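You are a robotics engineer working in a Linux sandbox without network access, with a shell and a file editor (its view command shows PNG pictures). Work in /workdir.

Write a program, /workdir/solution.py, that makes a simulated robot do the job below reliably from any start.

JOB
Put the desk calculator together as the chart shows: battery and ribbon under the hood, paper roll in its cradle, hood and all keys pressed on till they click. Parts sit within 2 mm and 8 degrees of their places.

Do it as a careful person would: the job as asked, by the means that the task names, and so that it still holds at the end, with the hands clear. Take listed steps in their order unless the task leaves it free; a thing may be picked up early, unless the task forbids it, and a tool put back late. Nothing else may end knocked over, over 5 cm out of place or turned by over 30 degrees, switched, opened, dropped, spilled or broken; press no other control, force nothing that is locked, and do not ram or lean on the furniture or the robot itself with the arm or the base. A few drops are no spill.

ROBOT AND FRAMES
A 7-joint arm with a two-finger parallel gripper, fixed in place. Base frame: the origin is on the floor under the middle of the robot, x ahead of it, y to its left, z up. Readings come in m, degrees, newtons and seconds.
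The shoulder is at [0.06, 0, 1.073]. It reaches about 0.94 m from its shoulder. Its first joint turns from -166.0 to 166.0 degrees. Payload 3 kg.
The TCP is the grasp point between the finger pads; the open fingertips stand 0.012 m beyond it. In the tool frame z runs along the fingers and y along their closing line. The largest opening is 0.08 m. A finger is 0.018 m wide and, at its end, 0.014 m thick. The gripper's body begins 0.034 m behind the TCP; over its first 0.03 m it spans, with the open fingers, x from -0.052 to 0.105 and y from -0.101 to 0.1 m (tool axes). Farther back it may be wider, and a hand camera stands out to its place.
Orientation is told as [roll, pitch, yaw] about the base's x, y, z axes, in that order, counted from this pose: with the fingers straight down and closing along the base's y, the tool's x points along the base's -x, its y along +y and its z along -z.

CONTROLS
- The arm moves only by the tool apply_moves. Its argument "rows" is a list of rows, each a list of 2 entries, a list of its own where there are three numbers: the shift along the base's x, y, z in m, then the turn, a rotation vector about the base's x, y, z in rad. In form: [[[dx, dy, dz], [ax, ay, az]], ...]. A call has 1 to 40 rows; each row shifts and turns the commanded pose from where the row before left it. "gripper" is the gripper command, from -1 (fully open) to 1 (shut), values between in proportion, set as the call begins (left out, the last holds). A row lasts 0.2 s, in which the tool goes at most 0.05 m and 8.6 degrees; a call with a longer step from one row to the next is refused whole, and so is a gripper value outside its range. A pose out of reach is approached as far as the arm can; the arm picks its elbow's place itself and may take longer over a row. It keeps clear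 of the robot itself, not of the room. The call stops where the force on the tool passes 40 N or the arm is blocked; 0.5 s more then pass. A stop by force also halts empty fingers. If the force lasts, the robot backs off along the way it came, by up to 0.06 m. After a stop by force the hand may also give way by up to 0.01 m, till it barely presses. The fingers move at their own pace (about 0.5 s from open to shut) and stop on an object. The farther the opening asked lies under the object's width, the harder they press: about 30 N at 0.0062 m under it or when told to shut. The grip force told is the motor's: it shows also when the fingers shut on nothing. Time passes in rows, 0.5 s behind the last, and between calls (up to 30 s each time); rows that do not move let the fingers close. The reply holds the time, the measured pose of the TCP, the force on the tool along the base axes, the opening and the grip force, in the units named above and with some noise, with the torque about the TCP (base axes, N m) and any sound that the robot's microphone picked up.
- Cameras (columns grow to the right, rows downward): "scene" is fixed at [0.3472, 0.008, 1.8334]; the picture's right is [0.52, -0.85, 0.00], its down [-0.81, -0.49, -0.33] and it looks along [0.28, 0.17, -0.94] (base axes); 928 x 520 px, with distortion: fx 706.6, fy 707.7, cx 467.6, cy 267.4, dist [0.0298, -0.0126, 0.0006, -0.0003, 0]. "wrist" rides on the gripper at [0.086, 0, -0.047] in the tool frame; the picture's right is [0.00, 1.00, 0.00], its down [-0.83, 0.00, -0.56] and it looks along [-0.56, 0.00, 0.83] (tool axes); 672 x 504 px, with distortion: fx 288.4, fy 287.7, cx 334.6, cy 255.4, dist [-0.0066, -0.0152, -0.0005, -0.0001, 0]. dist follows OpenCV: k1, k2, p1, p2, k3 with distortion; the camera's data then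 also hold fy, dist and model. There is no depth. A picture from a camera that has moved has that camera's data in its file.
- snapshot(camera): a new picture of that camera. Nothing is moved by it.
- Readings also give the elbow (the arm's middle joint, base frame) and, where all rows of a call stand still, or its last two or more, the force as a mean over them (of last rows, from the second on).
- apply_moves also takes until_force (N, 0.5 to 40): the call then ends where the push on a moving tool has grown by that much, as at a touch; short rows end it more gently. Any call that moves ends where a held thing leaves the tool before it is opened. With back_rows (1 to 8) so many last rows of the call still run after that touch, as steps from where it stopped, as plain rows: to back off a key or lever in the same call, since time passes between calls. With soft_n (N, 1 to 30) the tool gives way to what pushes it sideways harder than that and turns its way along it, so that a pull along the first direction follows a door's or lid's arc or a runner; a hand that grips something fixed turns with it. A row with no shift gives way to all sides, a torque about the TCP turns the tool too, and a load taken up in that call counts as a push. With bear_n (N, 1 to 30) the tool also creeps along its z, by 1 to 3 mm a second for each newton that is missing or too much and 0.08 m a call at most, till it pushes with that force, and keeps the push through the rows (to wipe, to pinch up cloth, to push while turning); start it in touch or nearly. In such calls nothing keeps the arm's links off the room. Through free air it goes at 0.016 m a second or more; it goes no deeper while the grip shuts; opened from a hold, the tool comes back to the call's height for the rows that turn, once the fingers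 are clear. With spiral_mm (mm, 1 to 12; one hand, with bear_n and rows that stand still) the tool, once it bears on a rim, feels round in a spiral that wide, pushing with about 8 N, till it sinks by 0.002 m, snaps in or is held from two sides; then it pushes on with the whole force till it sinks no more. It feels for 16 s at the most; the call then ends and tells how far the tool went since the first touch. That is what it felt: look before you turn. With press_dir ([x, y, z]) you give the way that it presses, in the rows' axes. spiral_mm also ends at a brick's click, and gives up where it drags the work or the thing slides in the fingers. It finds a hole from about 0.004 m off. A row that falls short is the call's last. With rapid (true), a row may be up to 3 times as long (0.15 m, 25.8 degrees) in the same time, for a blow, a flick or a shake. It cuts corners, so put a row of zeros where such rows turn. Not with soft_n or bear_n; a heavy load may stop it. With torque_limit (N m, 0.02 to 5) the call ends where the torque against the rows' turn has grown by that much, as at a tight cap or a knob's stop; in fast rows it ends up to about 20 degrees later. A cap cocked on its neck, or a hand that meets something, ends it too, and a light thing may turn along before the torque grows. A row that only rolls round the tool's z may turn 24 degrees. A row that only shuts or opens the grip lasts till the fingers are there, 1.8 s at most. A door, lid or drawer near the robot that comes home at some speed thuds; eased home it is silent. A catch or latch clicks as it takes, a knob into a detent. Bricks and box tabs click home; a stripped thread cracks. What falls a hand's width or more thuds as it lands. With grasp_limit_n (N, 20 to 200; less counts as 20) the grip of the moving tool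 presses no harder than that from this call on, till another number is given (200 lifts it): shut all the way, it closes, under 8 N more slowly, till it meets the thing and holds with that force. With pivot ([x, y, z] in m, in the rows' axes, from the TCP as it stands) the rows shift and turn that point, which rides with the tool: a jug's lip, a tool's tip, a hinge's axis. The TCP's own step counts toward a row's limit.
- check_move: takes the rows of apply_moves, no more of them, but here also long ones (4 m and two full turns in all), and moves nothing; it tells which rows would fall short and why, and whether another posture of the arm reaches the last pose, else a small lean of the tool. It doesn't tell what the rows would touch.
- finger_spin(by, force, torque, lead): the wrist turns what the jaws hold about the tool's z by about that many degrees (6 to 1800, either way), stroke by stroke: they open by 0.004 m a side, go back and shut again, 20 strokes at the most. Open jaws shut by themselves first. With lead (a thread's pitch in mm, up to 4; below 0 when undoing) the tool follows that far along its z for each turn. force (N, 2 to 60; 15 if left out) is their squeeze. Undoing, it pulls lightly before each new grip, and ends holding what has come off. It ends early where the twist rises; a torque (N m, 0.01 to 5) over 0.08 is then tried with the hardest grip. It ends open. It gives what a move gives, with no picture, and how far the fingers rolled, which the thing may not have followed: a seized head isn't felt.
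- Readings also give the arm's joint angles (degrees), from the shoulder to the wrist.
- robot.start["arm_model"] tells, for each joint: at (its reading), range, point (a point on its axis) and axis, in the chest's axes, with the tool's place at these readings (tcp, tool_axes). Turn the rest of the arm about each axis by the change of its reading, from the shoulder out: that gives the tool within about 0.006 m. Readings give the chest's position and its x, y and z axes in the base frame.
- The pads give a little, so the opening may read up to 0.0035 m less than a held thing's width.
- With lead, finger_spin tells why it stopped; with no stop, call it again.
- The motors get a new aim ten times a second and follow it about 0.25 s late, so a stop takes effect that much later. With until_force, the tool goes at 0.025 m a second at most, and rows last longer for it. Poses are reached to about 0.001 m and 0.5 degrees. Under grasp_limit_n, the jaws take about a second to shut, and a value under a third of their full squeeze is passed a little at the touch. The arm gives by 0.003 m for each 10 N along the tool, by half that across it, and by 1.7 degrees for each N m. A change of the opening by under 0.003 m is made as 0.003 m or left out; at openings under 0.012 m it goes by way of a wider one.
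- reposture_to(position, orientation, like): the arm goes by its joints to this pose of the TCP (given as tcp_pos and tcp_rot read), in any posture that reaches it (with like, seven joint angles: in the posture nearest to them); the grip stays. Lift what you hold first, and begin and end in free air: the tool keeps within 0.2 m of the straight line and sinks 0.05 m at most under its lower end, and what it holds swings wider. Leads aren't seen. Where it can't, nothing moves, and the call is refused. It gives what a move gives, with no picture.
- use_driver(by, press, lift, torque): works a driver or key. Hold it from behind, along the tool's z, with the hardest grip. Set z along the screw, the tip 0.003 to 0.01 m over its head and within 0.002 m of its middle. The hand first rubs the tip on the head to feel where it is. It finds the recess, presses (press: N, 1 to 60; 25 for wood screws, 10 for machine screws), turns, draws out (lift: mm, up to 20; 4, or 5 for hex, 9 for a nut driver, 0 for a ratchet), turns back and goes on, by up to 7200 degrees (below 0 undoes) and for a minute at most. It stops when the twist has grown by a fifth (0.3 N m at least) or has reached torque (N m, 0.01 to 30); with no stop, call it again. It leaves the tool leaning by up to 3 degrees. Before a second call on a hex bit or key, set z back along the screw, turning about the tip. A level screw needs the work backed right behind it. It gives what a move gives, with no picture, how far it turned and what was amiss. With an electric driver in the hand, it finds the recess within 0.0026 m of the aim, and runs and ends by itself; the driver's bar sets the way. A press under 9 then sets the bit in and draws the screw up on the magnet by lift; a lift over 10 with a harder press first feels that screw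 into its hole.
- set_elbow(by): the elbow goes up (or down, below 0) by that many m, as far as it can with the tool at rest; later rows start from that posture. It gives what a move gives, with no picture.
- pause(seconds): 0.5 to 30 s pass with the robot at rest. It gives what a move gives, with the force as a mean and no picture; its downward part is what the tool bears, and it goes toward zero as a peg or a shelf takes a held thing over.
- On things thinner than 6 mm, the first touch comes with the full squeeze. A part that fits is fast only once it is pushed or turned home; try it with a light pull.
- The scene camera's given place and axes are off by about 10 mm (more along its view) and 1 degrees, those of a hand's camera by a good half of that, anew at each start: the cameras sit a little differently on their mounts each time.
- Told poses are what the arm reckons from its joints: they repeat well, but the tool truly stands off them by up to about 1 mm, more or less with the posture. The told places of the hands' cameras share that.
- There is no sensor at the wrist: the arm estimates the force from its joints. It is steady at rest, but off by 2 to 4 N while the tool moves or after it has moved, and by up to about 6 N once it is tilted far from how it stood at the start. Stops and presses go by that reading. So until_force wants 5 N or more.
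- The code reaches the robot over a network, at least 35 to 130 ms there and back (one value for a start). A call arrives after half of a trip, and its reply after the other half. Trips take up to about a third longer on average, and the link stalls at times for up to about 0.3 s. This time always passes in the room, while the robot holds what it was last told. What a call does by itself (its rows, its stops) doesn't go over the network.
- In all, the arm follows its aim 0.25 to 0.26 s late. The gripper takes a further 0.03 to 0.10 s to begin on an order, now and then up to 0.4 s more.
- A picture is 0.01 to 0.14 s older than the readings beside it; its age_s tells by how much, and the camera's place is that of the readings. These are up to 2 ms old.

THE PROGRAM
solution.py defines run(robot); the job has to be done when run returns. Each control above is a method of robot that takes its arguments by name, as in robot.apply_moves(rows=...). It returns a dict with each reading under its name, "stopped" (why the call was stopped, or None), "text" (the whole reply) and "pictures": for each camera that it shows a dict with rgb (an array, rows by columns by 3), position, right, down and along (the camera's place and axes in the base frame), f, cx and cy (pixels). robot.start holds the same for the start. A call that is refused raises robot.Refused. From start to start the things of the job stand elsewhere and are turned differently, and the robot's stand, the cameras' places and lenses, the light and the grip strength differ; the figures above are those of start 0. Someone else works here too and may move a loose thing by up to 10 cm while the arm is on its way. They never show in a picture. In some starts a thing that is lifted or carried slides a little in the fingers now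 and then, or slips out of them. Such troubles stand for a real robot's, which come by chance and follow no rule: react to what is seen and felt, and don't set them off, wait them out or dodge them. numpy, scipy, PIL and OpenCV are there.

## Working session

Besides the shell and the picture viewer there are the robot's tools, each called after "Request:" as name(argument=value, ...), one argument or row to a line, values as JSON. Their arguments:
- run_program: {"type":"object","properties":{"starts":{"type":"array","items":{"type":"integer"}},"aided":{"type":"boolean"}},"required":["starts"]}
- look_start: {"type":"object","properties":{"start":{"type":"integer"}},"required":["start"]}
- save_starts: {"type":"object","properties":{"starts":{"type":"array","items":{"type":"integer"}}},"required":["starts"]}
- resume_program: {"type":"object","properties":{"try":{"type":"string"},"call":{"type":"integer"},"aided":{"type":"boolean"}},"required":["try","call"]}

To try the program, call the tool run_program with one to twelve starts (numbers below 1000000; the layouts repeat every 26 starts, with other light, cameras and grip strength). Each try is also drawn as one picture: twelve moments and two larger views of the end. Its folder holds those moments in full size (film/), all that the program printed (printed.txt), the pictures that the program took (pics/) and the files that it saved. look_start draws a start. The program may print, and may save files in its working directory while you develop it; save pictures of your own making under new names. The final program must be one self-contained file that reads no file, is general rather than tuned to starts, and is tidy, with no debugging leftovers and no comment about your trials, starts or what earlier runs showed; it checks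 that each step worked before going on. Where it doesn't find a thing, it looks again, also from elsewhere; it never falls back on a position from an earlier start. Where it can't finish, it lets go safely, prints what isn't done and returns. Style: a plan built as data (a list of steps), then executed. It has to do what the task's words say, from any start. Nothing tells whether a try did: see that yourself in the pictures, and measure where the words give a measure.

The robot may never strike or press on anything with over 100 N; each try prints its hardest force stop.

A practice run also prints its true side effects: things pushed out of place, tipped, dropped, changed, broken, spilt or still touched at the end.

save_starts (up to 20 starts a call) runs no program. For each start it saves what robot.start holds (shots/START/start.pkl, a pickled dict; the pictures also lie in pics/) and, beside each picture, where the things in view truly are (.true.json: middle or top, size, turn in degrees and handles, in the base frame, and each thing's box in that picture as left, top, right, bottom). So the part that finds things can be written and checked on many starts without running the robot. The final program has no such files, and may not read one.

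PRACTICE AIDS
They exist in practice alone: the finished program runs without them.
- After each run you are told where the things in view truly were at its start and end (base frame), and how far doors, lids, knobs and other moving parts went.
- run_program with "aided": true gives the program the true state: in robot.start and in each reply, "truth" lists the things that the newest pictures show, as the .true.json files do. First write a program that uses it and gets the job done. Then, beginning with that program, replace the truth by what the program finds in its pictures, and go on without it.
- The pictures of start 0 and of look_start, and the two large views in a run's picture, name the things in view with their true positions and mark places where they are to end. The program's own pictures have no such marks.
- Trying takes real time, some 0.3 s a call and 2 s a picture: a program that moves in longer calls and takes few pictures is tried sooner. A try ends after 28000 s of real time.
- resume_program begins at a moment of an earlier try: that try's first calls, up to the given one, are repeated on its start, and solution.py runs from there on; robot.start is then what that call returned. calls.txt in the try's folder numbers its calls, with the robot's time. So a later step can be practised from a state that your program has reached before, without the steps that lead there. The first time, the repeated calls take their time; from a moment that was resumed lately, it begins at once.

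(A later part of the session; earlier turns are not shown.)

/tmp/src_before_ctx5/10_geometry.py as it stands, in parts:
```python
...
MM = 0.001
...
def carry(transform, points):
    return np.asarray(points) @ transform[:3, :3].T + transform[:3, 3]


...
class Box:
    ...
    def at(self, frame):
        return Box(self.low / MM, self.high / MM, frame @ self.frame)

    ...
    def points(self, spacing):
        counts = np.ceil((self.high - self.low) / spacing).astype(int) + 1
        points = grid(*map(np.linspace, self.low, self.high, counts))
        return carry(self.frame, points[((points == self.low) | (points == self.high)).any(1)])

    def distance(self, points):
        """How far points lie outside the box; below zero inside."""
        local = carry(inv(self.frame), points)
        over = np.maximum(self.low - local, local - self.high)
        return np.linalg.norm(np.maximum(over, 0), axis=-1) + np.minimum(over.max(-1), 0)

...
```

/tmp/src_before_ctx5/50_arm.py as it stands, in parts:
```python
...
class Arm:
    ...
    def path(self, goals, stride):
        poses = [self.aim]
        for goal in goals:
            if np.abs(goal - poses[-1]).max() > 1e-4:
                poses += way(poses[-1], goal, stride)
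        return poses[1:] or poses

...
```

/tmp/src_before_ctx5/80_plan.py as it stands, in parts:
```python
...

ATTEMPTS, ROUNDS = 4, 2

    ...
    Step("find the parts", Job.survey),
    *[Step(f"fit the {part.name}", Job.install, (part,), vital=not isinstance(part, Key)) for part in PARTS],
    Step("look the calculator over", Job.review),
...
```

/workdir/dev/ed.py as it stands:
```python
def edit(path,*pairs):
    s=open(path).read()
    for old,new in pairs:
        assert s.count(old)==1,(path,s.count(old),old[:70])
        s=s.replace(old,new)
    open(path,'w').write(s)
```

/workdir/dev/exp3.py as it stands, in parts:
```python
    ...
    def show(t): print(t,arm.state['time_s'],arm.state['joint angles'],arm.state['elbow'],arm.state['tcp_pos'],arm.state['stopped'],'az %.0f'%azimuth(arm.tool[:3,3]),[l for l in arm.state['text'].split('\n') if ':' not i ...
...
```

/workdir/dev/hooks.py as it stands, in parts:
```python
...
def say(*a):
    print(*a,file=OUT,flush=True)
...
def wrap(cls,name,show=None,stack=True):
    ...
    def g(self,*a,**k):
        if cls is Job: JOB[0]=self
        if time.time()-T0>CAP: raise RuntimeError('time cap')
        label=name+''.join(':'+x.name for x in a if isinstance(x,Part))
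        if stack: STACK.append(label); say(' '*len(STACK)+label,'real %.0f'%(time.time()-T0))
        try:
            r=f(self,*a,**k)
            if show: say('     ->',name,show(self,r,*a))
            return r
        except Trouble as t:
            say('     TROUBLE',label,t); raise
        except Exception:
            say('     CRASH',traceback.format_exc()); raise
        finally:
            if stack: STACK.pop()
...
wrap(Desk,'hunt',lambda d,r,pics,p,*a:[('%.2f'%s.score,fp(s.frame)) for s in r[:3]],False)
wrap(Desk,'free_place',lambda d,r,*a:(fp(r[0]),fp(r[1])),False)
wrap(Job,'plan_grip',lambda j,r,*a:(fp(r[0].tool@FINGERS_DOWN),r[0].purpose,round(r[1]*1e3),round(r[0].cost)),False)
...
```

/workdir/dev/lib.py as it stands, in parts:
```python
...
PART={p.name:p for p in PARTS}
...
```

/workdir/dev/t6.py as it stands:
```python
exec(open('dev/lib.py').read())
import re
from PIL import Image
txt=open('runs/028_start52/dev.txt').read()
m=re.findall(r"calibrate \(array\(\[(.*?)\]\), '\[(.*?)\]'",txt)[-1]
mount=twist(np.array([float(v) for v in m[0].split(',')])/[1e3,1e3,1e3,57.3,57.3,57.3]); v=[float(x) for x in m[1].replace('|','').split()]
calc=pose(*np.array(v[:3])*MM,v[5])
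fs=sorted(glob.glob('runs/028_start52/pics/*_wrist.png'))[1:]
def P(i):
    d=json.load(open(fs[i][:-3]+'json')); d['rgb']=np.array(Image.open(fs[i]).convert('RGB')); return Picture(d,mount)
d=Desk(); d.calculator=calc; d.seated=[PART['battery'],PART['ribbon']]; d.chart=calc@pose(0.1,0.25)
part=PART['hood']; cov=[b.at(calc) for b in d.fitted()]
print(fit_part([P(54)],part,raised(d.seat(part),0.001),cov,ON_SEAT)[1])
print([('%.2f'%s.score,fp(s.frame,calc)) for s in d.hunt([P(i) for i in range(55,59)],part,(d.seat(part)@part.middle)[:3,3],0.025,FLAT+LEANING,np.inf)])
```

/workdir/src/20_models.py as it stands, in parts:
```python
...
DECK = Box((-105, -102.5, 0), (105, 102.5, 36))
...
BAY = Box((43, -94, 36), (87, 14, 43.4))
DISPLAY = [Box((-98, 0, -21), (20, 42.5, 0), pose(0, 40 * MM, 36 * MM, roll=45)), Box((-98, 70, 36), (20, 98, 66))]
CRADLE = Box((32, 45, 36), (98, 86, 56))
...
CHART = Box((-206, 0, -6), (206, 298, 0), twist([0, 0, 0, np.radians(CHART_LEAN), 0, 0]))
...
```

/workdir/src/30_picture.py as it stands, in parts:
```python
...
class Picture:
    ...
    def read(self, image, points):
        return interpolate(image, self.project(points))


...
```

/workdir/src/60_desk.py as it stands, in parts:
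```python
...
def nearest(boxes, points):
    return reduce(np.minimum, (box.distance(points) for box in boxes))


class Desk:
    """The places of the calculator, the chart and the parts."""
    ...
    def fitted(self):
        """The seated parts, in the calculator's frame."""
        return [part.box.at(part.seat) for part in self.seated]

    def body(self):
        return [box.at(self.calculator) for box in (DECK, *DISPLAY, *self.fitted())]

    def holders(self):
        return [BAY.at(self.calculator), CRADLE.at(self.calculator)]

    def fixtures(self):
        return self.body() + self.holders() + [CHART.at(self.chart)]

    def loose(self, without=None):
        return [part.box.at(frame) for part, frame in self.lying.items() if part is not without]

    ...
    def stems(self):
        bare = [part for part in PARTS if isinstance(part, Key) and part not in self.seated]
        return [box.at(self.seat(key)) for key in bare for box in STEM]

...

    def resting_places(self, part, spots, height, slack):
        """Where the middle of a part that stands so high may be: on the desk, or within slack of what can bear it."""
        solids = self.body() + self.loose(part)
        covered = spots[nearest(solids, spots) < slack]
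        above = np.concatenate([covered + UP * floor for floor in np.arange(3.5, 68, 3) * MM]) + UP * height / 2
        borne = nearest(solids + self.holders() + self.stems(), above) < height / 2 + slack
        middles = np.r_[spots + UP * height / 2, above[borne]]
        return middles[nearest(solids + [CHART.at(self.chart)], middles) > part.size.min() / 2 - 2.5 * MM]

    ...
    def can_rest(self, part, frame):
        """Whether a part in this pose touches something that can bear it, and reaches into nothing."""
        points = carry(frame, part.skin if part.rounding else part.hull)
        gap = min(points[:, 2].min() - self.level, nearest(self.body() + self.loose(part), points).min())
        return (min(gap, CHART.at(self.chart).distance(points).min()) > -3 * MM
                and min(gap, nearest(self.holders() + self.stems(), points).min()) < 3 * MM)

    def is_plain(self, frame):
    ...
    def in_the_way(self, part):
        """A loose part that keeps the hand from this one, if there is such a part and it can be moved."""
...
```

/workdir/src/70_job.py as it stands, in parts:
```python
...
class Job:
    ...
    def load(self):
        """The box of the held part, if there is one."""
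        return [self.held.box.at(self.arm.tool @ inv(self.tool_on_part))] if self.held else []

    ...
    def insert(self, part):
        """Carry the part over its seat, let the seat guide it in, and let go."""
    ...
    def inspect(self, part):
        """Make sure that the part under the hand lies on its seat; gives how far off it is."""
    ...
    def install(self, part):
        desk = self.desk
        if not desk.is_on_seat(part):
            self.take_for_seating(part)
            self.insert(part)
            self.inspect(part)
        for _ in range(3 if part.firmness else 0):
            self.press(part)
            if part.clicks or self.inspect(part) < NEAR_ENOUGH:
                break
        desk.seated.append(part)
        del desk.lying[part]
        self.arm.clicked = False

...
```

```bash
cd /workdir && python3 - <<'EOF'
import sys; sys.path.insert(0,'dev')
from ed import edit
edit('src/60_desk.py',
('''    def body(self):
        return [box.at(self.calculator) for box in (DECK, *DISPLAY, *self.fitted())]

    def holders(self):
        return [BAY.at(self.calculator), CRADLE.at(self.calculator)]

    def fixtures(self):
        return self.body() + self.holders() + [CHART.at(self.chart)]
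''','''    def fixtures(self):
        return [box.at(self.calculator) for box in (DECK, *DISPLAY, BAY, CRADLE, *self.fitted())] + [CHART.at(self.chart)]
'''),
('''    def resting_places(self, part, spots, height, slack):''','''    def bearers(self, part):
        """What a part can come to rest on: the things that it cannot sink over or into, and those that it can."""
        solid, yielding = [DECK, *DISPLAY], [BAY, CRADLE]
        (yielding if isinstance(part, Hood) else solid).extend(self.fitted())
        return ([box.at(self.calculator) for box in solid] + self.loose(part),
                [box.at(self.calculator) for box in yielding] + self.stems())

    def resting_places(self, part, spots, height, slack):'''),
('''        solids = self.body() + self.loose(part)
        covered = spots[nearest(solids, spots) < slack]''','''        solids, others = self.bearers(part)
        covered = spots[nearest(solids, spots) < slack]'''),
('nearest(solids + self.holders() + self.stems(), above)','nearest(solids + others, above)'),
('''        points = carry(frame, part.skin if part.rounding else part.hull)
        gap = min(points[:, 2].min() - self.level, nearest(self.body() + self.loose(part), points).min())
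        return (min(gap, CHART.at(self.chart).distance(points).min()) > -3 * MM
                and min(gap, nearest(self.holders() + self.stems(), points).min()) < 3 * MM)
''','''        points, (solids, others) = carry(frame, part.skin if part.rounding else part.hull), self.bearers(part)
        gap = min(points[:, 2].min() - self.level, nearest(solids, points).min())
        return (min(gap, CHART.at(self.chart).distance(points).min()) > -3 * MM
                and min(gap, nearest(others, points).min()) < 3 * MM)
'''))
edit('src/70_job.py',
('''            self.insert(part)
            self.inspect(part)
''','''            self.insert(part)
            if not isinstance(part, Hood):  # the clear hood is better felt than seen
                self.inspect(part)
'''))
edit('src/80_plan.py',
('ATTEMPTS, ROUNDS = 4, 2','ATTEMPTS, ROUNDS = 5, 2'),
('vital=not isinstance(part, Key))','vital=isinstance(part, (Battery, Ribbon)))'))
edit('dev/hooks.py',("wrap(Desk,'free_place'","wrap(Desk,'in_the_way',lambda d,r,*a:r and r.name,False)\nwrap(Desk,'free_place'"),
("if show: say('     ->',name,show(self,r,*a))","if show and (name!='in_the_way' or r): say('     ->',name,show(self,r,*a))"))
EOF
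grep -n "holders\|body()" src/*.py; python3 dev/t6.py
cat > dev/t4.py <<'EOF'
exec(open('dev/lib.py').read())
D=load('028_start51',True); e=D['log'][-1]
d=Desk(); d.calculator=e['calc']; d.chart=D['chart']; d.seated=[PART[n] for n in e['seated']]
d.lying={PART[n]:f for n,f in e['lying'].items() if n!='battery'}
t=time.time(); b=d.in_the_way(PART['ribbon']); print(b.name,time.time()-t,len(d.lying))
t=time.time(); print(d.in_the_way(PART['8']),time.time()-t)
EOF
python3 dev/t4.py; python3 dev/bench.py /tmp/bench_028.pkl "k in (16,35,47,50,51,142,158,27)" | cut -c1-170; ./mk.sh dev/hooks.py
```

```text
0.75
[('0.83', '[65.22 -40.26 36.80 | 0.3 -1.0 0.3]'), ('0.63', '[65.10 -10.49 36.75 | -0.3 -1.0 0.3]'), ('0.25', '[51.85 -40.22 42.55 | -0.1 -0.9 14.8]')]
hood 1.0426595211029053 17
None 0.5130894184112549
 16 start41 179 find  8   truth (1 1 63)         tilt   0 aim (-63 4 170)         7s 0.95/0.8 0.41/(-81 3 61) 0.38/(-73 -50 62)
 27 start42  53 find  hood truth False            tilt None aim (353 56 171)        5s 0.76/(380 90 13) 0.61/(287 208 28) 0.54/(380 106 13)
 35 start42 161 find  4   truth (-40 -21 47)     tilt 111 aim (-76 -24 170)       6s 0.96/1.3 0.53/(-53 -53 60) 0.45/(-81 -52 62)
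 47 start43  88 find  ST  truth (50 -49 70)      tilt   0 aim (-8 -21 170)        7s 0.87/0.6 0.52/(-8 102 78) 0.37/(4 -52 61)
 50 start43 114 find  8   truth (35 31 44)       tilt 180 aim (-45 5 170)         7s 0.81/1.1 0.48/(2 -75 62) 0.38/(-27 3 63)
 51 start43 118 study 8   truth (35 31 44)       tilt 180 aim (34 31 44)          5s 0.68/1.3
142 start49 154 find  8   truth (-12 2 62)       tilt   0 aim (-77 5 170)         7s 0.88/1.5 0.42/(-51 -52 63) 0.42/(-73 -52 64)
158 start50 100 find  8   truth (23 -41 43)      tilt   0 aim (-34 -9 170)        7s 0.86/2.0 0.52/(2 -24 64) 0.45/(-25 -81 62)
```

Request:
run_program(
  starts=[51,52,42,54,55,56,57,58,59,60,61,62],
  aided=true,
)

```text
start 51: the program ran to its end; ended at 813 s after 491 calls; force stops 0; side effects: none; picture: runs/029_start51/film.png
truly, at the start (base frame, m): desk calculator middle [0.26, 0.61, 0.813], turned 0.0 degrees; block battery middle [0.531, 0.539, 0.789], turned 14.0 degrees; ribbon cassette middle [0.584, 0.71, 0.789], turned -147.0 degrees; calculator paper roll middle [-0.108, 0.598, 0.802], turned 28.0 degrees; seven keycap middle [0.063, 0.622, 0.787], turned -56.0 degrees; eight keycap middle [0.72, 0.594, 0.787], turned -31.0 degrees; nine keycap middle [0.004, 0.693, 0.787], turned -158.0 degrees; clear keycap middle [0.059, 0.54, 0.787], turned -146.0 degrees; four keycap middle [0.45, 0.562, 0.787], turned 115.0 degrees; five keycap middle [0.107, 0.571, 0.787], turned 169.0 degrees; six keycap middle [0.117, 0.652, 0.787], turned 173.0 degrees; subtotal keycap middle [0.481, 0.605, 0.787], turned 174.0 degrees; one keycap middle [0.438, 0.619, 0.787], turned 151.0 degrees; two keycap middle [0.398, 0.569, 0.787], turned 66.0 degrees; three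 keycap middle [-0.066, 0.684, 0.787], turned 16.0 degrees; add keycap middle [-0.089, 0.517, 0.787], turned 46.0 degrees
truly, at the end (base frame, m): desk calculator middle [0.26, 0.609, 0.813], turned 0.0 degrees; block battery middle [0.326, 0.544, 0.825], turned 0.0 degrees; ribbon cassette middle [0.326, 0.596, 0.825], turned 0.0 degrees; calculator paper roll middle [0.326, 0.675, 0.842], turned 0.0 degrees; seven keycap middle [0.18, 0.612, 0.828], turned 0.0 degrees; eight keycap middle [0.208, 0.612, 0.828], turned 0.0 degrees; nine keycap middle [0.236, 0.612, 0.828], turned 0.0 degrees; clear keycap middle [0.264, 0.612, 0.828], turned -1.0 degrees; four keycap middle [0.18, 0.584, 0.828], turned 0.0 degrees; five keycap middle [0.208, 0.584, 0.828], turned 0.0 degrees; six keycap middle [0.236, 0.584, 0.828], turned 1.0 degrees; subtotal keycap middle [0.264, 0.584, 0.828], turned 0.0 degrees; one keycap middle [0.18, 0.556, 0.828], turned 0.0 degrees; two keycap middle [0.208, 0.556, 0.828], turned 0.0 degrees; three keycap middle [0.236, 0.556, 0.828], turned 0.0 degrees; add keycap middle [0.264, 0.542, 0.828], turned 0.0 degrees
The calculator is put together.
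seated 18 real 951

start 52: the program ran to its end; ended at 817 s after 508 calls; force stops 0; side effects: none; picture: runs/029_start52/film.png
truly, at the start (base frame, m): desk calculator middle [0.615, 0.247, 0.813], turned -45.0 degrees; block battery middle [0.913, -0.118, 0.789], turned 123.0 degrees; ribbon cassette middle [0.733, 0.138, 0.789], turned -75.0 degrees; calculator paper roll middle [0.365, 0.435, 0.802], turned -60.0 degrees; seven keycap middle [0.417, 0.492, 0.787], turned -141.0 degrees; eight keycap middle [0.742, 0.042, 0.787], turned 135.0 degrees; nine keycap middle [0.414, 0.363, 0.787], turned -60.0 degrees; clear keycap middle [0.492, 0.323, 0.787], turned 44.0 degrees; four keycap middle [0.952, -0.039, 0.787], turned 132.0 degrees; five keycap middle [0.412, 0.302, 0.787], turned -52.0 degrees; six keycap middle [0.8, 0.159, 0.787], turned 169.0 degrees; subtotal keycap middle [0.588, 0.092, 0.787], turned -8.0 degrees; one keycap middle [0.436, 0.534, 0.787], turned 5.0 degrees; two keycap middle [0.937, 0.015, 0.787], turned -134.0 degrees; three keycap middle [0.501, 0.404, 0.787], turned -5.0 degrees; add keycap middle [0.52, 0.447, 0.787], turned -146.0 degrees
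truly, at the end (base frame, m): desk calculator middle [0.615, 0.247, 0.813], turned -45.0 degrees; block battery middle [0.614, 0.154, 0.825], turned -45.0 degrees; ribbon cassette middle [0.651, 0.191, 0.825], turned -45.0 degrees; calculator paper roll middle [0.708, 0.246, 0.842], turned 135.0 degrees; seven keycap middle [0.561, 0.306, 0.828], turned -46.0 degrees; eight keycap middle [0.58, 0.286, 0.828], turned -46.0 degrees; nine keycap middle [0.6, 0.266, 0.828], turned -45.0 degrees; clear keycap middle [0.62, 0.246, 0.828], turned -45.0 degrees; four keycap middle [0.541, 0.286, 0.828], turned -45.0 degrees; five keycap middle [0.56, 0.266, 0.828], turned -45.0 degrees; six keycap middle [0.58, 0.246, 0.828], turned -45.0 degrees; subtotal keycap middle [0.6, 0.226, 0.828], turned -46.0 degrees; one keycap middle [0.521, 0.267, 0.828], turned -45.0 degrees; two keycap middle [0.54, 0.247, 0.828], turned -45.0 degrees; three keycap middle [0.56, 0.227, 0.828], turned -46.0 degrees; add keycap middle [0.57, 0.197, 0.828], turned -45.0 degrees
fit the battery: the battery does not go in
fit the hood: a move was stopped: stopped in row 4: the held thing left the tool; the commanded pose is now the measured one
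fit the C: a move was stopped: stopped in row 6: the held thing left the tool; the commanded pose is now the measured one
The calculator is put together.
seated 18 real 911

start 42: the program ran to its end; ended at 908 s after 530 calls; force stops 1, the hardest at 40 N; side effects: none; picture: runs/029_start42/film.png
truly, at the start (base frame, m): desk calculator middle [0.544, 0.318, 0.813], turned -45.0 degrees; block battery middle [0.734, 0.239, 0.789], turned 59.0 degrees; ribbon cassette middle [0.832, -0.047, 0.789], turned 141.0 degrees; calculator paper roll middle [0.325, 0.574, 0.802], turned -110.0 degrees; seven keycap middle [0.263, 0.446, 0.787], turned -41.0 degrees; eight keycap middle [0.594, 0.136, 0.787], turned -113.0 degrees; nine keycap middle [0.353, 0.641, 0.787], turned 95.0 degrees; clear keycap middle [0.394, 0.548, 0.787], turned 63.0 degrees; four keycap middle [0.769, 0.101, 0.787], turned 25.0 degrees; five keycap middle [0.467, 0.521, 0.787], turned 138.0 degrees; six keycap middle [0.643, 0.092, 0.787], turned 147.0 degrees; subtotal keycap middle [0.722, 0.096, 0.787], turned 139.0 degrees; one keycap middle [0.381, 0.476, 0.787], turned -52.0 degrees; two keycap middle [0.777, 0.156, 0.787], turned 25.0 degrees; three keycap middle [0.391, 0.416, 0.787], turned 22.0 degrees; add keycap middle [0.441, 0.454, 0.787], turned -155.0 degrees
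truly, at the end (base frame, m): desk calculator middle [0.545, 0.318, 0.813], turned -45.0 degrees; block battery middle [0.545, 0.226, 0.825], turned -45.0 degrees; ribbon cassette middle [0.582, 0.263, 0.825], turned -45.0 degrees; calculator paper roll middle [0.638, 0.318, 0.842], turned 135.0 degrees; seven keycap middle [0.49, 0.377, 0.828], turned -44.0 degrees; eight keycap middle [0.51, 0.357, 0.828], turned -45.0 degrees; nine keycap middle [0.53, 0.337, 0.828], turned -43.0 degrees; clear keycap middle [0.55, 0.318, 0.828], turned -44.0 degrees; four keycap middle [0.47, 0.357, 0.828], turned -45.0 degrees; five keycap middle [0.49, 0.337, 0.828], turned -45.0 degrees; six keycap middle [0.51, 0.318, 0.828], turned -45.0 degrees; subtotal keycap middle [0.53, 0.298, 0.828], turned -45.0 degrees; one keycap middle [0.451, 0.337, 0.828], turned -46.0 degrees; two keycap middle [0.47, 0.318, 0.828], turned -45.0 degrees; three keycap middle [0.49, 0.298, 0.828], turned -45.0 degrees; add keycap middle [0.5, 0.268, 0.828], turned -45.0 degrees
fit the roll: the roll does not go in
fit the 6: the fingers missed the 6
The calculator is put together.
seated 18 real 1113

start 54: the program ran to its end; ended at 833 s after 492 calls; force stops 0; side effects: none; picture: runs/029_start54/film.png
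truly, at the start (base frame, m): desk calculator middle [0.583, 0.256, 0.813], turned 50.0 degrees; block battery middle [0.78, 0.213, 0.789], turned -35.0 degrees; ribbon cassette middle [0.687, 0.125, 0.789], turned 6.0 degrees; calculator paper roll middle [0.373, 0.423, 0.802], turned 31.0 degrees; seven keycap middle [0.294, 0.406, 0.787], turned -89.0 degrees; eight keycap middle [0.819, 0.005, 0.787], turned 27.0 degrees; nine keycap middle [0.461, 0.422, 0.787], turned -17.0 degrees; clear keycap middle [0.492, 0.491, 0.787], turned 139.0 degrees; four keycap middle [0.773, 0.097, 0.787], turned 96.0 degrees; five keycap middle [0.391, 0.31, 0.787], turned -179.0 degrees; six keycap middle [0.743, 0.058, 0.787], turned -165.0 degrees; subtotal keycap middle [0.692, 0.051, 0.787], turned -71.0 degrees; one keycap middle [0.398, 0.557, 0.787], turned -54.0 degrees; two keycap middle [0.912, 0.066, 0.787], turned 113.0 degrees; three keycap middle [0.44, 0.471, 0.787], turned 106.0 degrees; add keycap middle [0.327, 0.462, 0.787], turned -49.0 degrees
truly, at the end (base frame, m): desk calculator middle [0.583, 0.256, 0.813], turned 50.0 degrees; block battery middle [0.675, 0.264, 0.825], turned 50.0 degrees; ribbon cassette middle [0.635, 0.298, 0.825], turned 50.0 degrees; calculator paper roll middle [0.575, 0.349, 0.842], turned 50.0 degrees; seven keycap middle [0.529, 0.197, 0.828], turned 50.0 degrees; eight keycap middle [0.547, 0.218, 0.828], turned 49.0 degrees; nine keycap middle [0.565, 0.24, 0.828], turned 49.0 degrees; clear keycap middle [0.583, 0.261, 0.828], turned 49.0 degrees; four keycap middle [0.55, 0.179, 0.828], turned 49.0 degrees; five keycap middle [0.568, 0.2, 0.828], turned 50.0 degrees; six keycap middle [0.586, 0.222, 0.828],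 turned 50.0 degrees; subtotal keycap middle [0.604, 0.243, 0.828], turned 49.0 degrees; one keycap middle [0.571, 0.161, 0.828], turned 50.0 degrees; two keycap middle [0.589, 0.182, 0.828], turned 50.0 degrees; three keycap middle [0.608, 0.203, 0.828], turned 49.0 degrees; add keycap middle [0.636, 0.216, 0.828], turned 50.0 degrees
look the calculator over: not seen in its place: roll
The calculator is put together.
seated 18 real 974

start 55: the program ran to its end; ended at 822 s after 476 calls; force stops 0; side effects: none; picture: runs/029_start55/film.png
truly, at the start (base frame, m): desk calculator middle [0.544, 0.46, 0.813], turned -45.0 degrees; block battery middle [0.643, 0.247, 0.789], turned -180.0 degrees; ribbon cassette middle [0.81, 0.314, 0.789], turned -48.0 degrees; calculator paper roll middle [0.273, 0.711, 0.802], turned 152.0 degrees; seven keycap middle [0.415, 0.639, 0.787], turned -100.0 degrees; eight keycap middle [0.508, 0.622, 0.787], turned -96.0 degrees; nine keycap middle [0.34, 0.501, 0.787], turned -175.0 degrees; clear keycap middle [0.288, 0.57, 0.787], turned -133.0 degrees; four keycap middle [0.588, 0.291, 0.787], turned 104.0 degrees; five keycap middle [0.456, 0.687, 0.787], turned 97.0 degrees; six keycap middle [0.694, 0.359, 0.787], turned -151.0 degrees; subtotal keycap middle [0.749, 0.344, 0.787], turned -29.0 degrees; one keycap middle [0.501, 0.322, 0.787], turned -25.0 degrees; two keycap middle [0.885, 0.141, 0.787], turned 17.0 degrees; three keycap middle [0.349, 0.719, 0.787], turned -71.0 degrees; add keycap middle [0.404, 0.564, 0.787], turned -129.0 degrees
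truly, at the end (base frame, m): desk calculator middle [0.545, 0.459, 0.813], turned -45.0 degrees; block battery middle [0.546, 0.367, 0.825], turned -45.0 degrees; ribbon cassette middle [0.583, 0.403, 0.825], turned -45.0 degrees; calculator paper roll middle [0.638, 0.46, 0.842], turned -45.0 degrees; seven keycap middle [0.49, 0.518, 0.828], turned -45.0 degrees; eight keycap middle [0.51, 0.498, 0.828], turned -45.0 degrees; nine keycap middle [0.53, 0.478, 0.828], turned -45.0 degrees; clear keycap middle [0.549, 0.459, 0.828], turned -45.0 degrees; four keycap middle [0.47, 0.498, 0.828], turned -45.0 degrees; five keycap middle [0.49, 0.478, 0.828], turned -45.0 degrees; six keycap middle [0.51, 0.459, 0.828], turned -44.0 degrees; subtotal keycap middle [0.53, 0.439, 0.828], turned -45.0 degrees; one keycap middle [0.45, 0.478, 0.828], turned -45.0 degrees; two keycap middle [0.47, 0.458, 0.828], turned -45.0 degrees; three keycap middle [0.49, 0.439, 0.828], turned -44.0 degrees; add keycap middle [0.5, 0.409, 0.828], turned -45.0 degrees
The calculator is put together.
seated 18 real 952

start 56: the program ran to its end; ended at 758 s after 439 calls; force stops 0; side effects: none; picture: runs/029_start56/film.png
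truly, at the start (base frame, m): desk calculator middle [0.459, 0.547, 0.813], turned -50.0 degrees; block battery middle [0.67, 0.368, 0.789], turned 171.0 degrees; ribbon cassette middle [0.62, 0.489, 0.789], turned 152.0 degrees; calculator paper roll middle [0.233, 0.798, 0.802], turned -68.0 degrees; seven keycap middle [0.366, 0.698, 0.787], turned -107.0 degrees; eight keycap middle [0.658, 0.451, 0.787], turned 106.0 degrees; nine keycap middle [0.189, 0.754, 0.787], turned 48.0 degrees; clear keycap middle [0.317, 0.636, 0.787], turned -106.0 degrees; four keycap middle [0.594, 0.341, 0.787], turned 128.0 degrees; five keycap middle [0.328, 0.738, 0.787], turned -50.0 degrees; six keycap middle [0.547, 0.33, 0.787], turned 54.0 degrees; subtotal keycap middle [0.492, 0.377, 0.787], turned -31.0 degrees; one keycap middle [0.236, 0.657, 0.787], turned -79.0 degrees; two keycap middle [0.58, 0.428, 0.787], turned -144.0 degrees; three keycap middle [0.287, 0.661, 0.787], turned -48.0 degrees; add keycap middle [0.142, 0.697, 0.787], turned 41.0 degrees
truly, at the end (base frame, m): desk calculator middle [0.459, 0.547, 0.813], turned -50.0 degrees; block battery middle [0.451, 0.455, 0.825], turned -50.0 degrees; ribbon cassette middle [0.491, 0.488, 0.825], turned -50.0 degrees; calculator paper roll middle [0.552, 0.539, 0.842], turned 130.0 degrees; seven keycap middle [0.41, 0.61, 0.828], turned -50.0 degrees; eight keycap middle [0.428, 0.588, 0.828], turned -50.0 degrees; nine keycap middle [0.446, 0.567, 0.828], turned -48.0 degrees; clear keycap middle [0.464, 0.545, 0.828], turned -50.0 degrees; four keycap middle [0.388, 0.592, 0.828], turned -50.0 degrees; five keycap middle [0.406, 0.57, 0.828], turned -49.0 degrees; six keycap middle [0.424,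 0.549, 0.828], turned -49.0 degrees; subtotal keycap middle [0.442, 0.527, 0.828], turned -50.0 degrees; one keycap middle [0.367, 0.574, 0.828], turned -50.0 degrees; two keycap middle [0.385, 0.552, 0.828], turned -49.0 degrees; three keycap middle [0.403, 0.531, 0.828], turned -51.0 degrees; add keycap middle [0.41, 0.5, 0.828], turned -50.0 degrees
The calculator is put together.
seated 18 real 959

start 57: the program ran to its end; ended at 804 s after 467 calls; force stops 0; side effects: none; picture: runs/029_start57/film.png
truly, at the start (base frame, m): desk calculator middle [0.651, 0.212, 0.813], turned -45.0 degrees; block battery middle [0.802, -0.005, 0.789], turned -50.0 degrees; ribbon cassette middle [0.904, 0.048, 0.789], turned 104.0 degrees; calculator paper roll middle [0.341, 0.419, 0.802], turned 51.0 degrees; seven keycap middle [0.442, 0.373, 0.787], turned 47.0 degrees; eight keycap middle [0.562, 0.312, 0.787], turned 45.0 degrees; nine keycap middle [0.417, 0.333, 0.787], turned -150.0 degrees; clear keycap middle [0.557, 0.456, 0.787], turned -2.0 degrees; four keycap middle [0.833, 0.065, 0.787], turned 3.0 degrees; five keycap middle [0.478, 0.342, 0.787], turned -55.0 degrees; six keycap middle [0.735, -0.022, 0.787], turned -100.0 degrees; subtotal keycap middle [0.806, 0.109, 0.787], turned 25.0 degrees; one keycap middle [0.391, 0.374, 0.787], turned 119.0 degrees; two keycap middle [0.824, 0.17, 0.787], turned 76.0 degrees; three keycap middle [0.515, 0.413, 0.787], turned -170.0 degrees; add keycap middle [0.488, 0.273, 0.787], turned 28.0 degrees
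truly, at the end (base frame, m): desk calculator middle [0.65, 0.212, 0.813], turned -45.0 degrees; block battery middle [0.651, 0.12, 0.825], turned -44.0 degrees; ribbon cassette middle [0.688, 0.156, 0.825], turned -45.0 degrees; calculator paper roll middle [0.744, 0.212, 0.842], turned -45.0 degrees; seven keycap middle [0.596, 0.271, 0.828], turned -45.0 degrees; eight keycap middle [0.616, 0.251, 0.828], turned -45.0 degrees; nine keycap middle [0.636, 0.231, 0.828], turned -45.0 degrees; clear keycap middle [0.655, 0.211, 0.828], turned -45.0 degrees; four keycap middle [0.576, 0.251, 0.828], turned -45.0 degrees; five keycap middle [0.596, 0.231, 0.828], turned -44.0 degrees; six keycap middle [0.616, 0.211, 0.828], turned -46.0 degrees; subtotal keycap middle [0.636, 0.191, 0.828], turned -45.0 degrees; one keycap middle [0.556, 0.231, 0.828], turned -45.0 degrees; two keycap middle [0.576, 0.211, 0.828], turned -45.0 degrees; three keycap middle [0.596, 0.191, 0.828], turned -44.0 degrees; add keycap middle [0.606, 0.162, 0.828], turned -45.0 degrees
look the calculator over: not seen in its place: roll
The calculator is put together.
seated 18 real 908

start 58: the program ran to its end; ended at 791 s after 463 calls; force stops 0; side effects: none; picture: runs/029_start58/film.png
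truly, at the start (base frame, m): desk calculator middle [0.332, 0.389, 0.813], turned -45.0 degrees; block battery middle [0.491, 0.177, 0.789], turned 67.0 degrees; ribbon cassette middle [0.417, 0.267, 0.789], turned -122.0 degrees; calculator paper roll middle [0.147, 0.505, 0.802], turned 53.0 degrees; seven keycap middle [0.015, 0.553, 0.787], turned 165.0 degrees; eight keycap middle [0.519, 0.281, 0.787], turned -117.0 degrees; nine keycap middle [0.263, 0.524, 0.787], turned -84.0 degrees; clear keycap middle [0.088, 0.656, 0.787], turned 120.0 degrees; four keycap middle [0.533, 0.033, 0.787], turned -32.0 degrees; five keycap middle [0.177, 0.425, 0.787], turned -37.0 degrees; six keycap middle [0.586, 0.265, 0.787], turned 66.0 degrees; subtotal keycap middle [0.414, 0.16, 0.787], turned -154.0 degrees; one keycap middle [0.213, 0.636, 0.787], turned 117.0 degrees; two keycap middle [0.348, 0.215, 0.787], turned 62.0 degrees; three keycap middle [0.258, 0.596, 0.787], turned 58.0 degrees; add keycap middle [0.107, 0.577, 0.787], turned 105.0 degrees
truly, at the end (base frame, m): desk calculator middle [0.332, 0.389, 0.813], turned -45.0 degrees; block battery middle [0.332, 0.296, 0.825], turned -45.0 degrees; ribbon cassette middle [0.37, 0.334, 0.825], turned -45.0 degrees; calculator paper roll middle [0.426, 0.389, 0.842], turned -45.0 degrees; seven keycap middle [0.278, 0.448, 0.828], turned -47.0 degrees; eight keycap middle [0.298, 0.428, 0.828], turned -47.0 degrees; nine keycap middle [0.318, 0.408, 0.828], turned -45.0 degrees; clear keycap middle [0.337, 0.388, 0.828], turned -45.0 degrees; four keycap middle [0.258, 0.428, 0.828], turned -45.0 degrees; five keycap middle [0.278, 0.408, 0.828], turned -45.0 degrees; six keycap middle [0.298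, 0.388, 0.828], turned -45.0 degrees; subtotal keycap middle [0.318, 0.369, 0.828], turned -45.0 degrees; one keycap middle [0.238, 0.408, 0.828], turned -45.0 degrees; two keycap middle [0.258, 0.388, 0.828], turned -45.0 degrees; three keycap middle [0.278, 0.369, 0.828], turned -45.0 degrees; add keycap middle [0.288, 0.339, 0.828], turned -45.0 degrees
fit the 8: a move was stopped: stopped in row 10: the held thing left the tool; the commanded pose is now the measured one
The calculator is put together.
seated 18 real 1020

start 59: the program ran to its end; ended at 1320 s after 704 calls; force stops 0; side effects: none; picture: runs/029_start59/film.png
truly, at the start (base frame, m): desk calculator middle [0.615, 0.247, 0.813], turned -45.0 degrees; block battery middle [0.694, 0.031, 0.789], turned 72.0 degrees; ribbon cassette middle [0.79, 0.079, 0.789], turned -17.0 degrees; calculator paper roll middle [0.337, 0.49, 0.802], turned 112.0 degrees; seven keycap middle [0.434, 0.545, 0.787], turned -173.0 degrees; eight keycap middle [0.804, -0.032, 0.787], turned 109.0 degrees; nine keycap middle [0.445, 0.497, 0.787], turned -144.0 degrees; clear keycap middle [0.436, 0.319, 0.787], turned 44.0 degrees; four keycap middle [0.881, 0.09, 0.787], turned 174.0 degrees; five keycap middle [0.538, 0.376, 0.787], turned 18.0 degrees; six keycap middle [0.752, -0.056, 0.787], turned -82.0 degrees; subtotal keycap middle [0.693, 0.107, 0.787], turned -78.0 degrees; one keycap middle [0.37, 0.333, 0.787], turned 20.0 degrees; two keycap middle [0.757, 0.181, 0.787], turned -29.0 degrees; three keycap middle [0.48, 0.303, 0.787], turned 160.0 degrees; add keycap middle [0.564, 0.412, 0.787], turned 60.0 degrees
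truly, at the end (base frame, m): desk calculator middle [0.613, 0.246, 0.813], turned -44.0 degrees; block battery middle [0.615, 0.154, 0.825], turned -44.0 degrees; ribbon cassette middle [0.651, 0.191, 0.825], turned -44.0 degrees; calculator paper roll middle [0.706, 0.247, 0.842], turned -44.0 degrees; seven keycap middle [0.557, 0.304, 0.828], turned -44.0 degrees; eight keycap middle [0.577, 0.284, 0.828], turned -44.0 degrees; nine keycap middle [0.598, 0.265, 0.828], turned -44.0 degrees; clear keycap middle [0.618, 0.245, 0.828], turned -43.0 degrees; four keycap middle [0.538, 0.284, 0.828], turned -45.0 degrees; five keycap middle [0.558, 0.264, 0.828], turned -45.0 degrees; six keycap middle [0.578, 0.245, 0.828], turned -43.0 degrees; subtotal keycap middle [0.598, 0.225, 0.828], turned -44.0 degrees; one keycap middle [0.518, 0.264, 0.828], turned -44.0 degrees; two keycap middle [0.538, 0.244, 0.828], turned -45.0 degrees; three keycap middle [0.559, 0.225, 0.828], turned -44.0 degrees; add keycap middle [0.569, 0.195, 0.828], turned -44.0 degrees
fit the hood: a move was stopped: stopped in row 5: the held thing left the tool; the commanded pose is now the measured one
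fit the roll: the roll does not go in
fit the roll: a move was stopped: stopped in row 8: the held thing left the tool; the commanded pose is now the measured one
fit the roll: the roll does not go in
fit the 9: a move was stopped: stopped in row 38: the held thing left the tool; the commanded pose is now the measured one
fit the 7: a move was stopped: stopped in row 18: the held thing left the tool; the commanded pose is now the measured one
look the calculator over: not seen in its place: roll
look the calculator over: not seen in its place: roll
look the calculator over: not seen in its place: roll
look the calculator over: not seen in its place: roll
look the calculator over: not seen in its place: roll
look the calculator over: not seen in its place: roll
look the calculator over: not seen in its place: roll
look the calculator over: not seen in its place: roll
look the calculator over: not seen in its place: roll
look the calculator over: not seen in its place: roll
Not done: look the calculator over
seated 18 real 1375

start 60: the program ran to its end; ended at 733 s after 453 calls; force stops 0; side effects: none; picture: runs/029_start60/film.png
truly, at the start (base frame, m): desk calculator middle [0.474, 0.46, 0.813], turned -45.0 degrees; block battery middle [0.583, 0.297, 0.789], turned 142.0 degrees; ribbon cassette middle [0.628, 0.355, 0.789], turned -50.0 degrees; calculator paper roll middle [0.227, 0.705, 0.802], turned 113.0 degrees; seven keycap middle [0.281, 0.643, 0.787], turned -2.0 degrees; eight keycap middle [0.697, 0.372, 0.787], turned -78.0 degrees; nine keycap middle [0.352, 0.592, 0.787], turned -95.0 degrees; clear keycap middle [0.24, 0.612, 0.787], turned -173.0 degrees; four keycap middle [0.706, 0.319, 0.787], turned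 124.0 degrees; five keycap middle [0.155, 0.636, 0.787], turned -15.0 degrees; six keycap middle [0.594, 0.232, 0.787], turned 35.0 degrees; subtotal keycap middle [0.57, 0.195, 0.787], turned -84.0 degrees; one keycap middle [0.177, 0.588, 0.787], turned 114.0 degrees; two keycap middle [0.807, 0.243, 0.787], turned -52.0 degrees; three keycap middle [0.289, 0.532, 0.787], turned -110.0 degrees; add keycap middle [0.347, 0.68, 0.787], turned 7.0 degrees
truly, at the end (base frame, m): desk calculator middle [0.474, 0.46, 0.813], turned -45.0 degrees; block battery middle [0.474, 0.368, 0.825], turned -45.0 degrees; ribbon cassette middle [0.512, 0.404, 0.825], turned -45.0 degrees; calculator paper roll middle [0.567, 0.46, 0.842], turned -45.0 degrees; seven keycap middle [0.419, 0.518, 0.828], turned -46.0 degrees; eight keycap middle [0.439, 0.499, 0.828], turned -45.0 degrees; nine keycap middle [0.459, 0.479, 0.828], turned -45.0 degrees; clear keycap middle [0.479, 0.459, 0.828], turned -45.0 degrees; four keycap middle [0.4, 0.498, 0.828], turned -45.0 degrees; five keycap middle [0.419, 0.479, 0.828], turned -45.0 degrees; six keycap middle [0.439, 0.459, 0.828], turned -45.0 degrees; subtotal keycap middle [0.459, 0.439, 0.828], turned -45.0 degrees; one keycap middle [0.38, 0.479, 0.828], turned -45.0 degrees; two keycap middle [0.4, 0.459, 0.828], turned -45.0 degrees; three keycap middle [0.419, 0.439, 0.828], turned -43.0 degrees; add keycap middle [0.429, 0.409, 0.828], turned -45.0 degrees
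fit the 0: a move was stopped: stopped in row 15: the held thing left the tool; the commanded pose is now the measured one
fit the ST: a move was stopped: stopped in row 8: the held thing left the tool; the commanded pose is now the measured one
The calculator is put together.
seated 18 real 859

start 61: the program ran to its end; ended at 801 s after 474 calls; force stops 0; side effects: none; picture: runs/029_start61/film.png
truly, at the start (base frame, m): desk calculator middle [0.474, 0.318, 0.813], turned -45.0 degrees; block battery middle [0.596, 0.031, 0.789], turned 141.0 degrees; ribbon cassette middle [0.661, 0.161, 0.789], turned -111.0 degrees; calculator paper roll middle [0.296, 0.421, 0.802], turned 26.0 degrees; seven keycap middle [0.437, 0.501, 0.787], turned -107.0 degrees; eight keycap middle [0.608, 0.212, 0.787], turned 84.0 degrees; nine keycap middle [0.378, 0.416, 0.787], turned -1.0 degrees; clear keycap middle [0.401, 0.527, 0.787], turned 109.0 degrees; four keycap middle [0.538, 0.181, 0.787], turned 90.0 degrees; five keycap middle [0.222, 0.468, 0.787], turned 152.0 degrees; six keycap middle [0.639, -0.007, 0.787], turned 89.0 degrees; subtotal keycap middle [0.597, 0.112, 0.787], turned -75.0 degrees; one keycap middle [0.244, 0.549, 0.787], turned -165.0 degrees; two keycap middle [0.638, 0.081, 0.787], turned -155.0 degrees; three keycap middle [0.305, 0.345, 0.787], turned 84.0 degrees; add keycap middle [0.351, 0.5, 0.787], turned 155.0 degrees
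truly, at the end (base frame, m): desk calculator middle [0.474, 0.318, 0.813], turned -45.0 degrees; block battery middle [0.474, 0.225, 0.825], turned -45.0 degrees; ribbon cassette middle [0.511, 0.261, 0.825], turned -45.0 degrees; calculator paper roll middle [0.567, 0.318, 0.842], turned -45.0 degrees; seven keycap middle [0.419, 0.377, 0.828], turned -45.0 degrees; eight keycap middle [0.439, 0.357, 0.828], turned -45.0 degrees; nine keycap middle [0.459, 0.337, 0.828], turned -45.0 degrees; clear keycap middle [0.479, 0.318, 0.828], turned -45.0 degrees; four keycap middle [0.4, 0.357, 0.828], turned -45.0 degrees; five keycap middle [0.419, 0.337, 0.828], turned -44.0 degrees; six keycap middle [0.439, 0.318, 0.828], turned -45.0 degrees; subtotal keycap middle [0.459, 0.298, 0.828], turned -45.0 degrees; one keycap middle [0.38, 0.337, 0.828], turned -45.0 degrees; two keycap middle [0.4, 0.318, 0.828], turned -44.0 degrees; three keycap middle [0.419, 0.298, 0.828], turned -47.0 degrees; add keycap middle [0.429, 0.268, 0.828], turned -45.0 degrees
look the calculator over: not seen in its place: roll
The calculator is put together.
seated 18 real 982

start 62: the program ran to its end; ended at 772 s after 441 calls; force stops 0; side effects: none; picture: runs/029_start62/film.png
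truly, at the start (base frame, m): desk calculator middle [0.474, 0.46, 0.813], turned -45.0 degrees; block battery middle [0.624, 0.248, 0.789], turned 107.0 degrees; ribbon cassette middle [0.663, 0.396, 0.789], turned -62.0 degrees; calculator paper roll middle [0.192, 0.677, 0.802], turned -129.0 degrees; seven keycap middle [0.382, 0.561, 0.787], turned 99.0 degrees; eight keycap middle [0.591, 0.198, 0.787], turned -151.0 degrees; nine keycap middle [0.359, 0.644, 0.787], turned -135.0 degrees; clear keycap middle [0.287, 0.497, 0.787], turned 2.0 degrees; four keycap middle [0.602, 0.345, 0.787], turned 164.0 degrees; five keycap middle [0.336, 0.6, 0.787], turned 94.0 degrees; six keycap middle [0.739, 0.34, 0.787], turned 55.0 degrees; subtotal keycap middle [0.702, 0.106, 0.787], turned -18.0 degrees; one keycap middle [0.314, 0.558, 0.787], turned -62.0 degrees; two keycap middle [0.754, 0.142, 0.787], turned 77.0 degrees; three keycap middle [0.407, 0.623, 0.787], turned 166.0 degrees; add keycap middle [0.215, 0.571, 0.787], turned -10.0 degrees
truly, at the end (base frame, m): desk calculator middle [0.474, 0.458, 0.813], turned -44.0 degrees; block battery middle [0.475, 0.366, 0.825], turned -44.0 degrees; ribbon cassette middle [0.511, 0.403, 0.825], turned -44.0 degrees; calculator paper roll middle [0.567, 0.459, 0.842], turned 136.0 degrees; seven keycap middle [0.419, 0.516, 0.828], turned -45.0 degrees; eight keycap middle [0.439, 0.497, 0.828], turned -44.0 degrees; nine keycap middle [0.459, 0.477, 0.828], turned -44.0 degrees; clear keycap middle [0.479, 0.458, 0.828], turned -44.0 degrees; four keycap middle [0.399, 0.496, 0.828], turned -45.0 degrees; five keycap middle [0.419, 0.477, 0.828], turned -47.0 degrees; six keycap middle [0.439,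 0.457, 0.828], turned -46.0 degrees; subtotal keycap middle [0.459, 0.438, 0.828], turned -44.0 degrees; one keycap middle [0.379, 0.476, 0.828], turned -44.0 degrees; two keycap middle [0.399, 0.457, 0.828], turned -44.0 degrees; three keycap middle [0.419, 0.437, 0.828], turned -44.0 degrees; add keycap middle [0.43, 0.407, 0.828], turned -44.0 degrees
The calculator is put together.
seated 18 real 985
```

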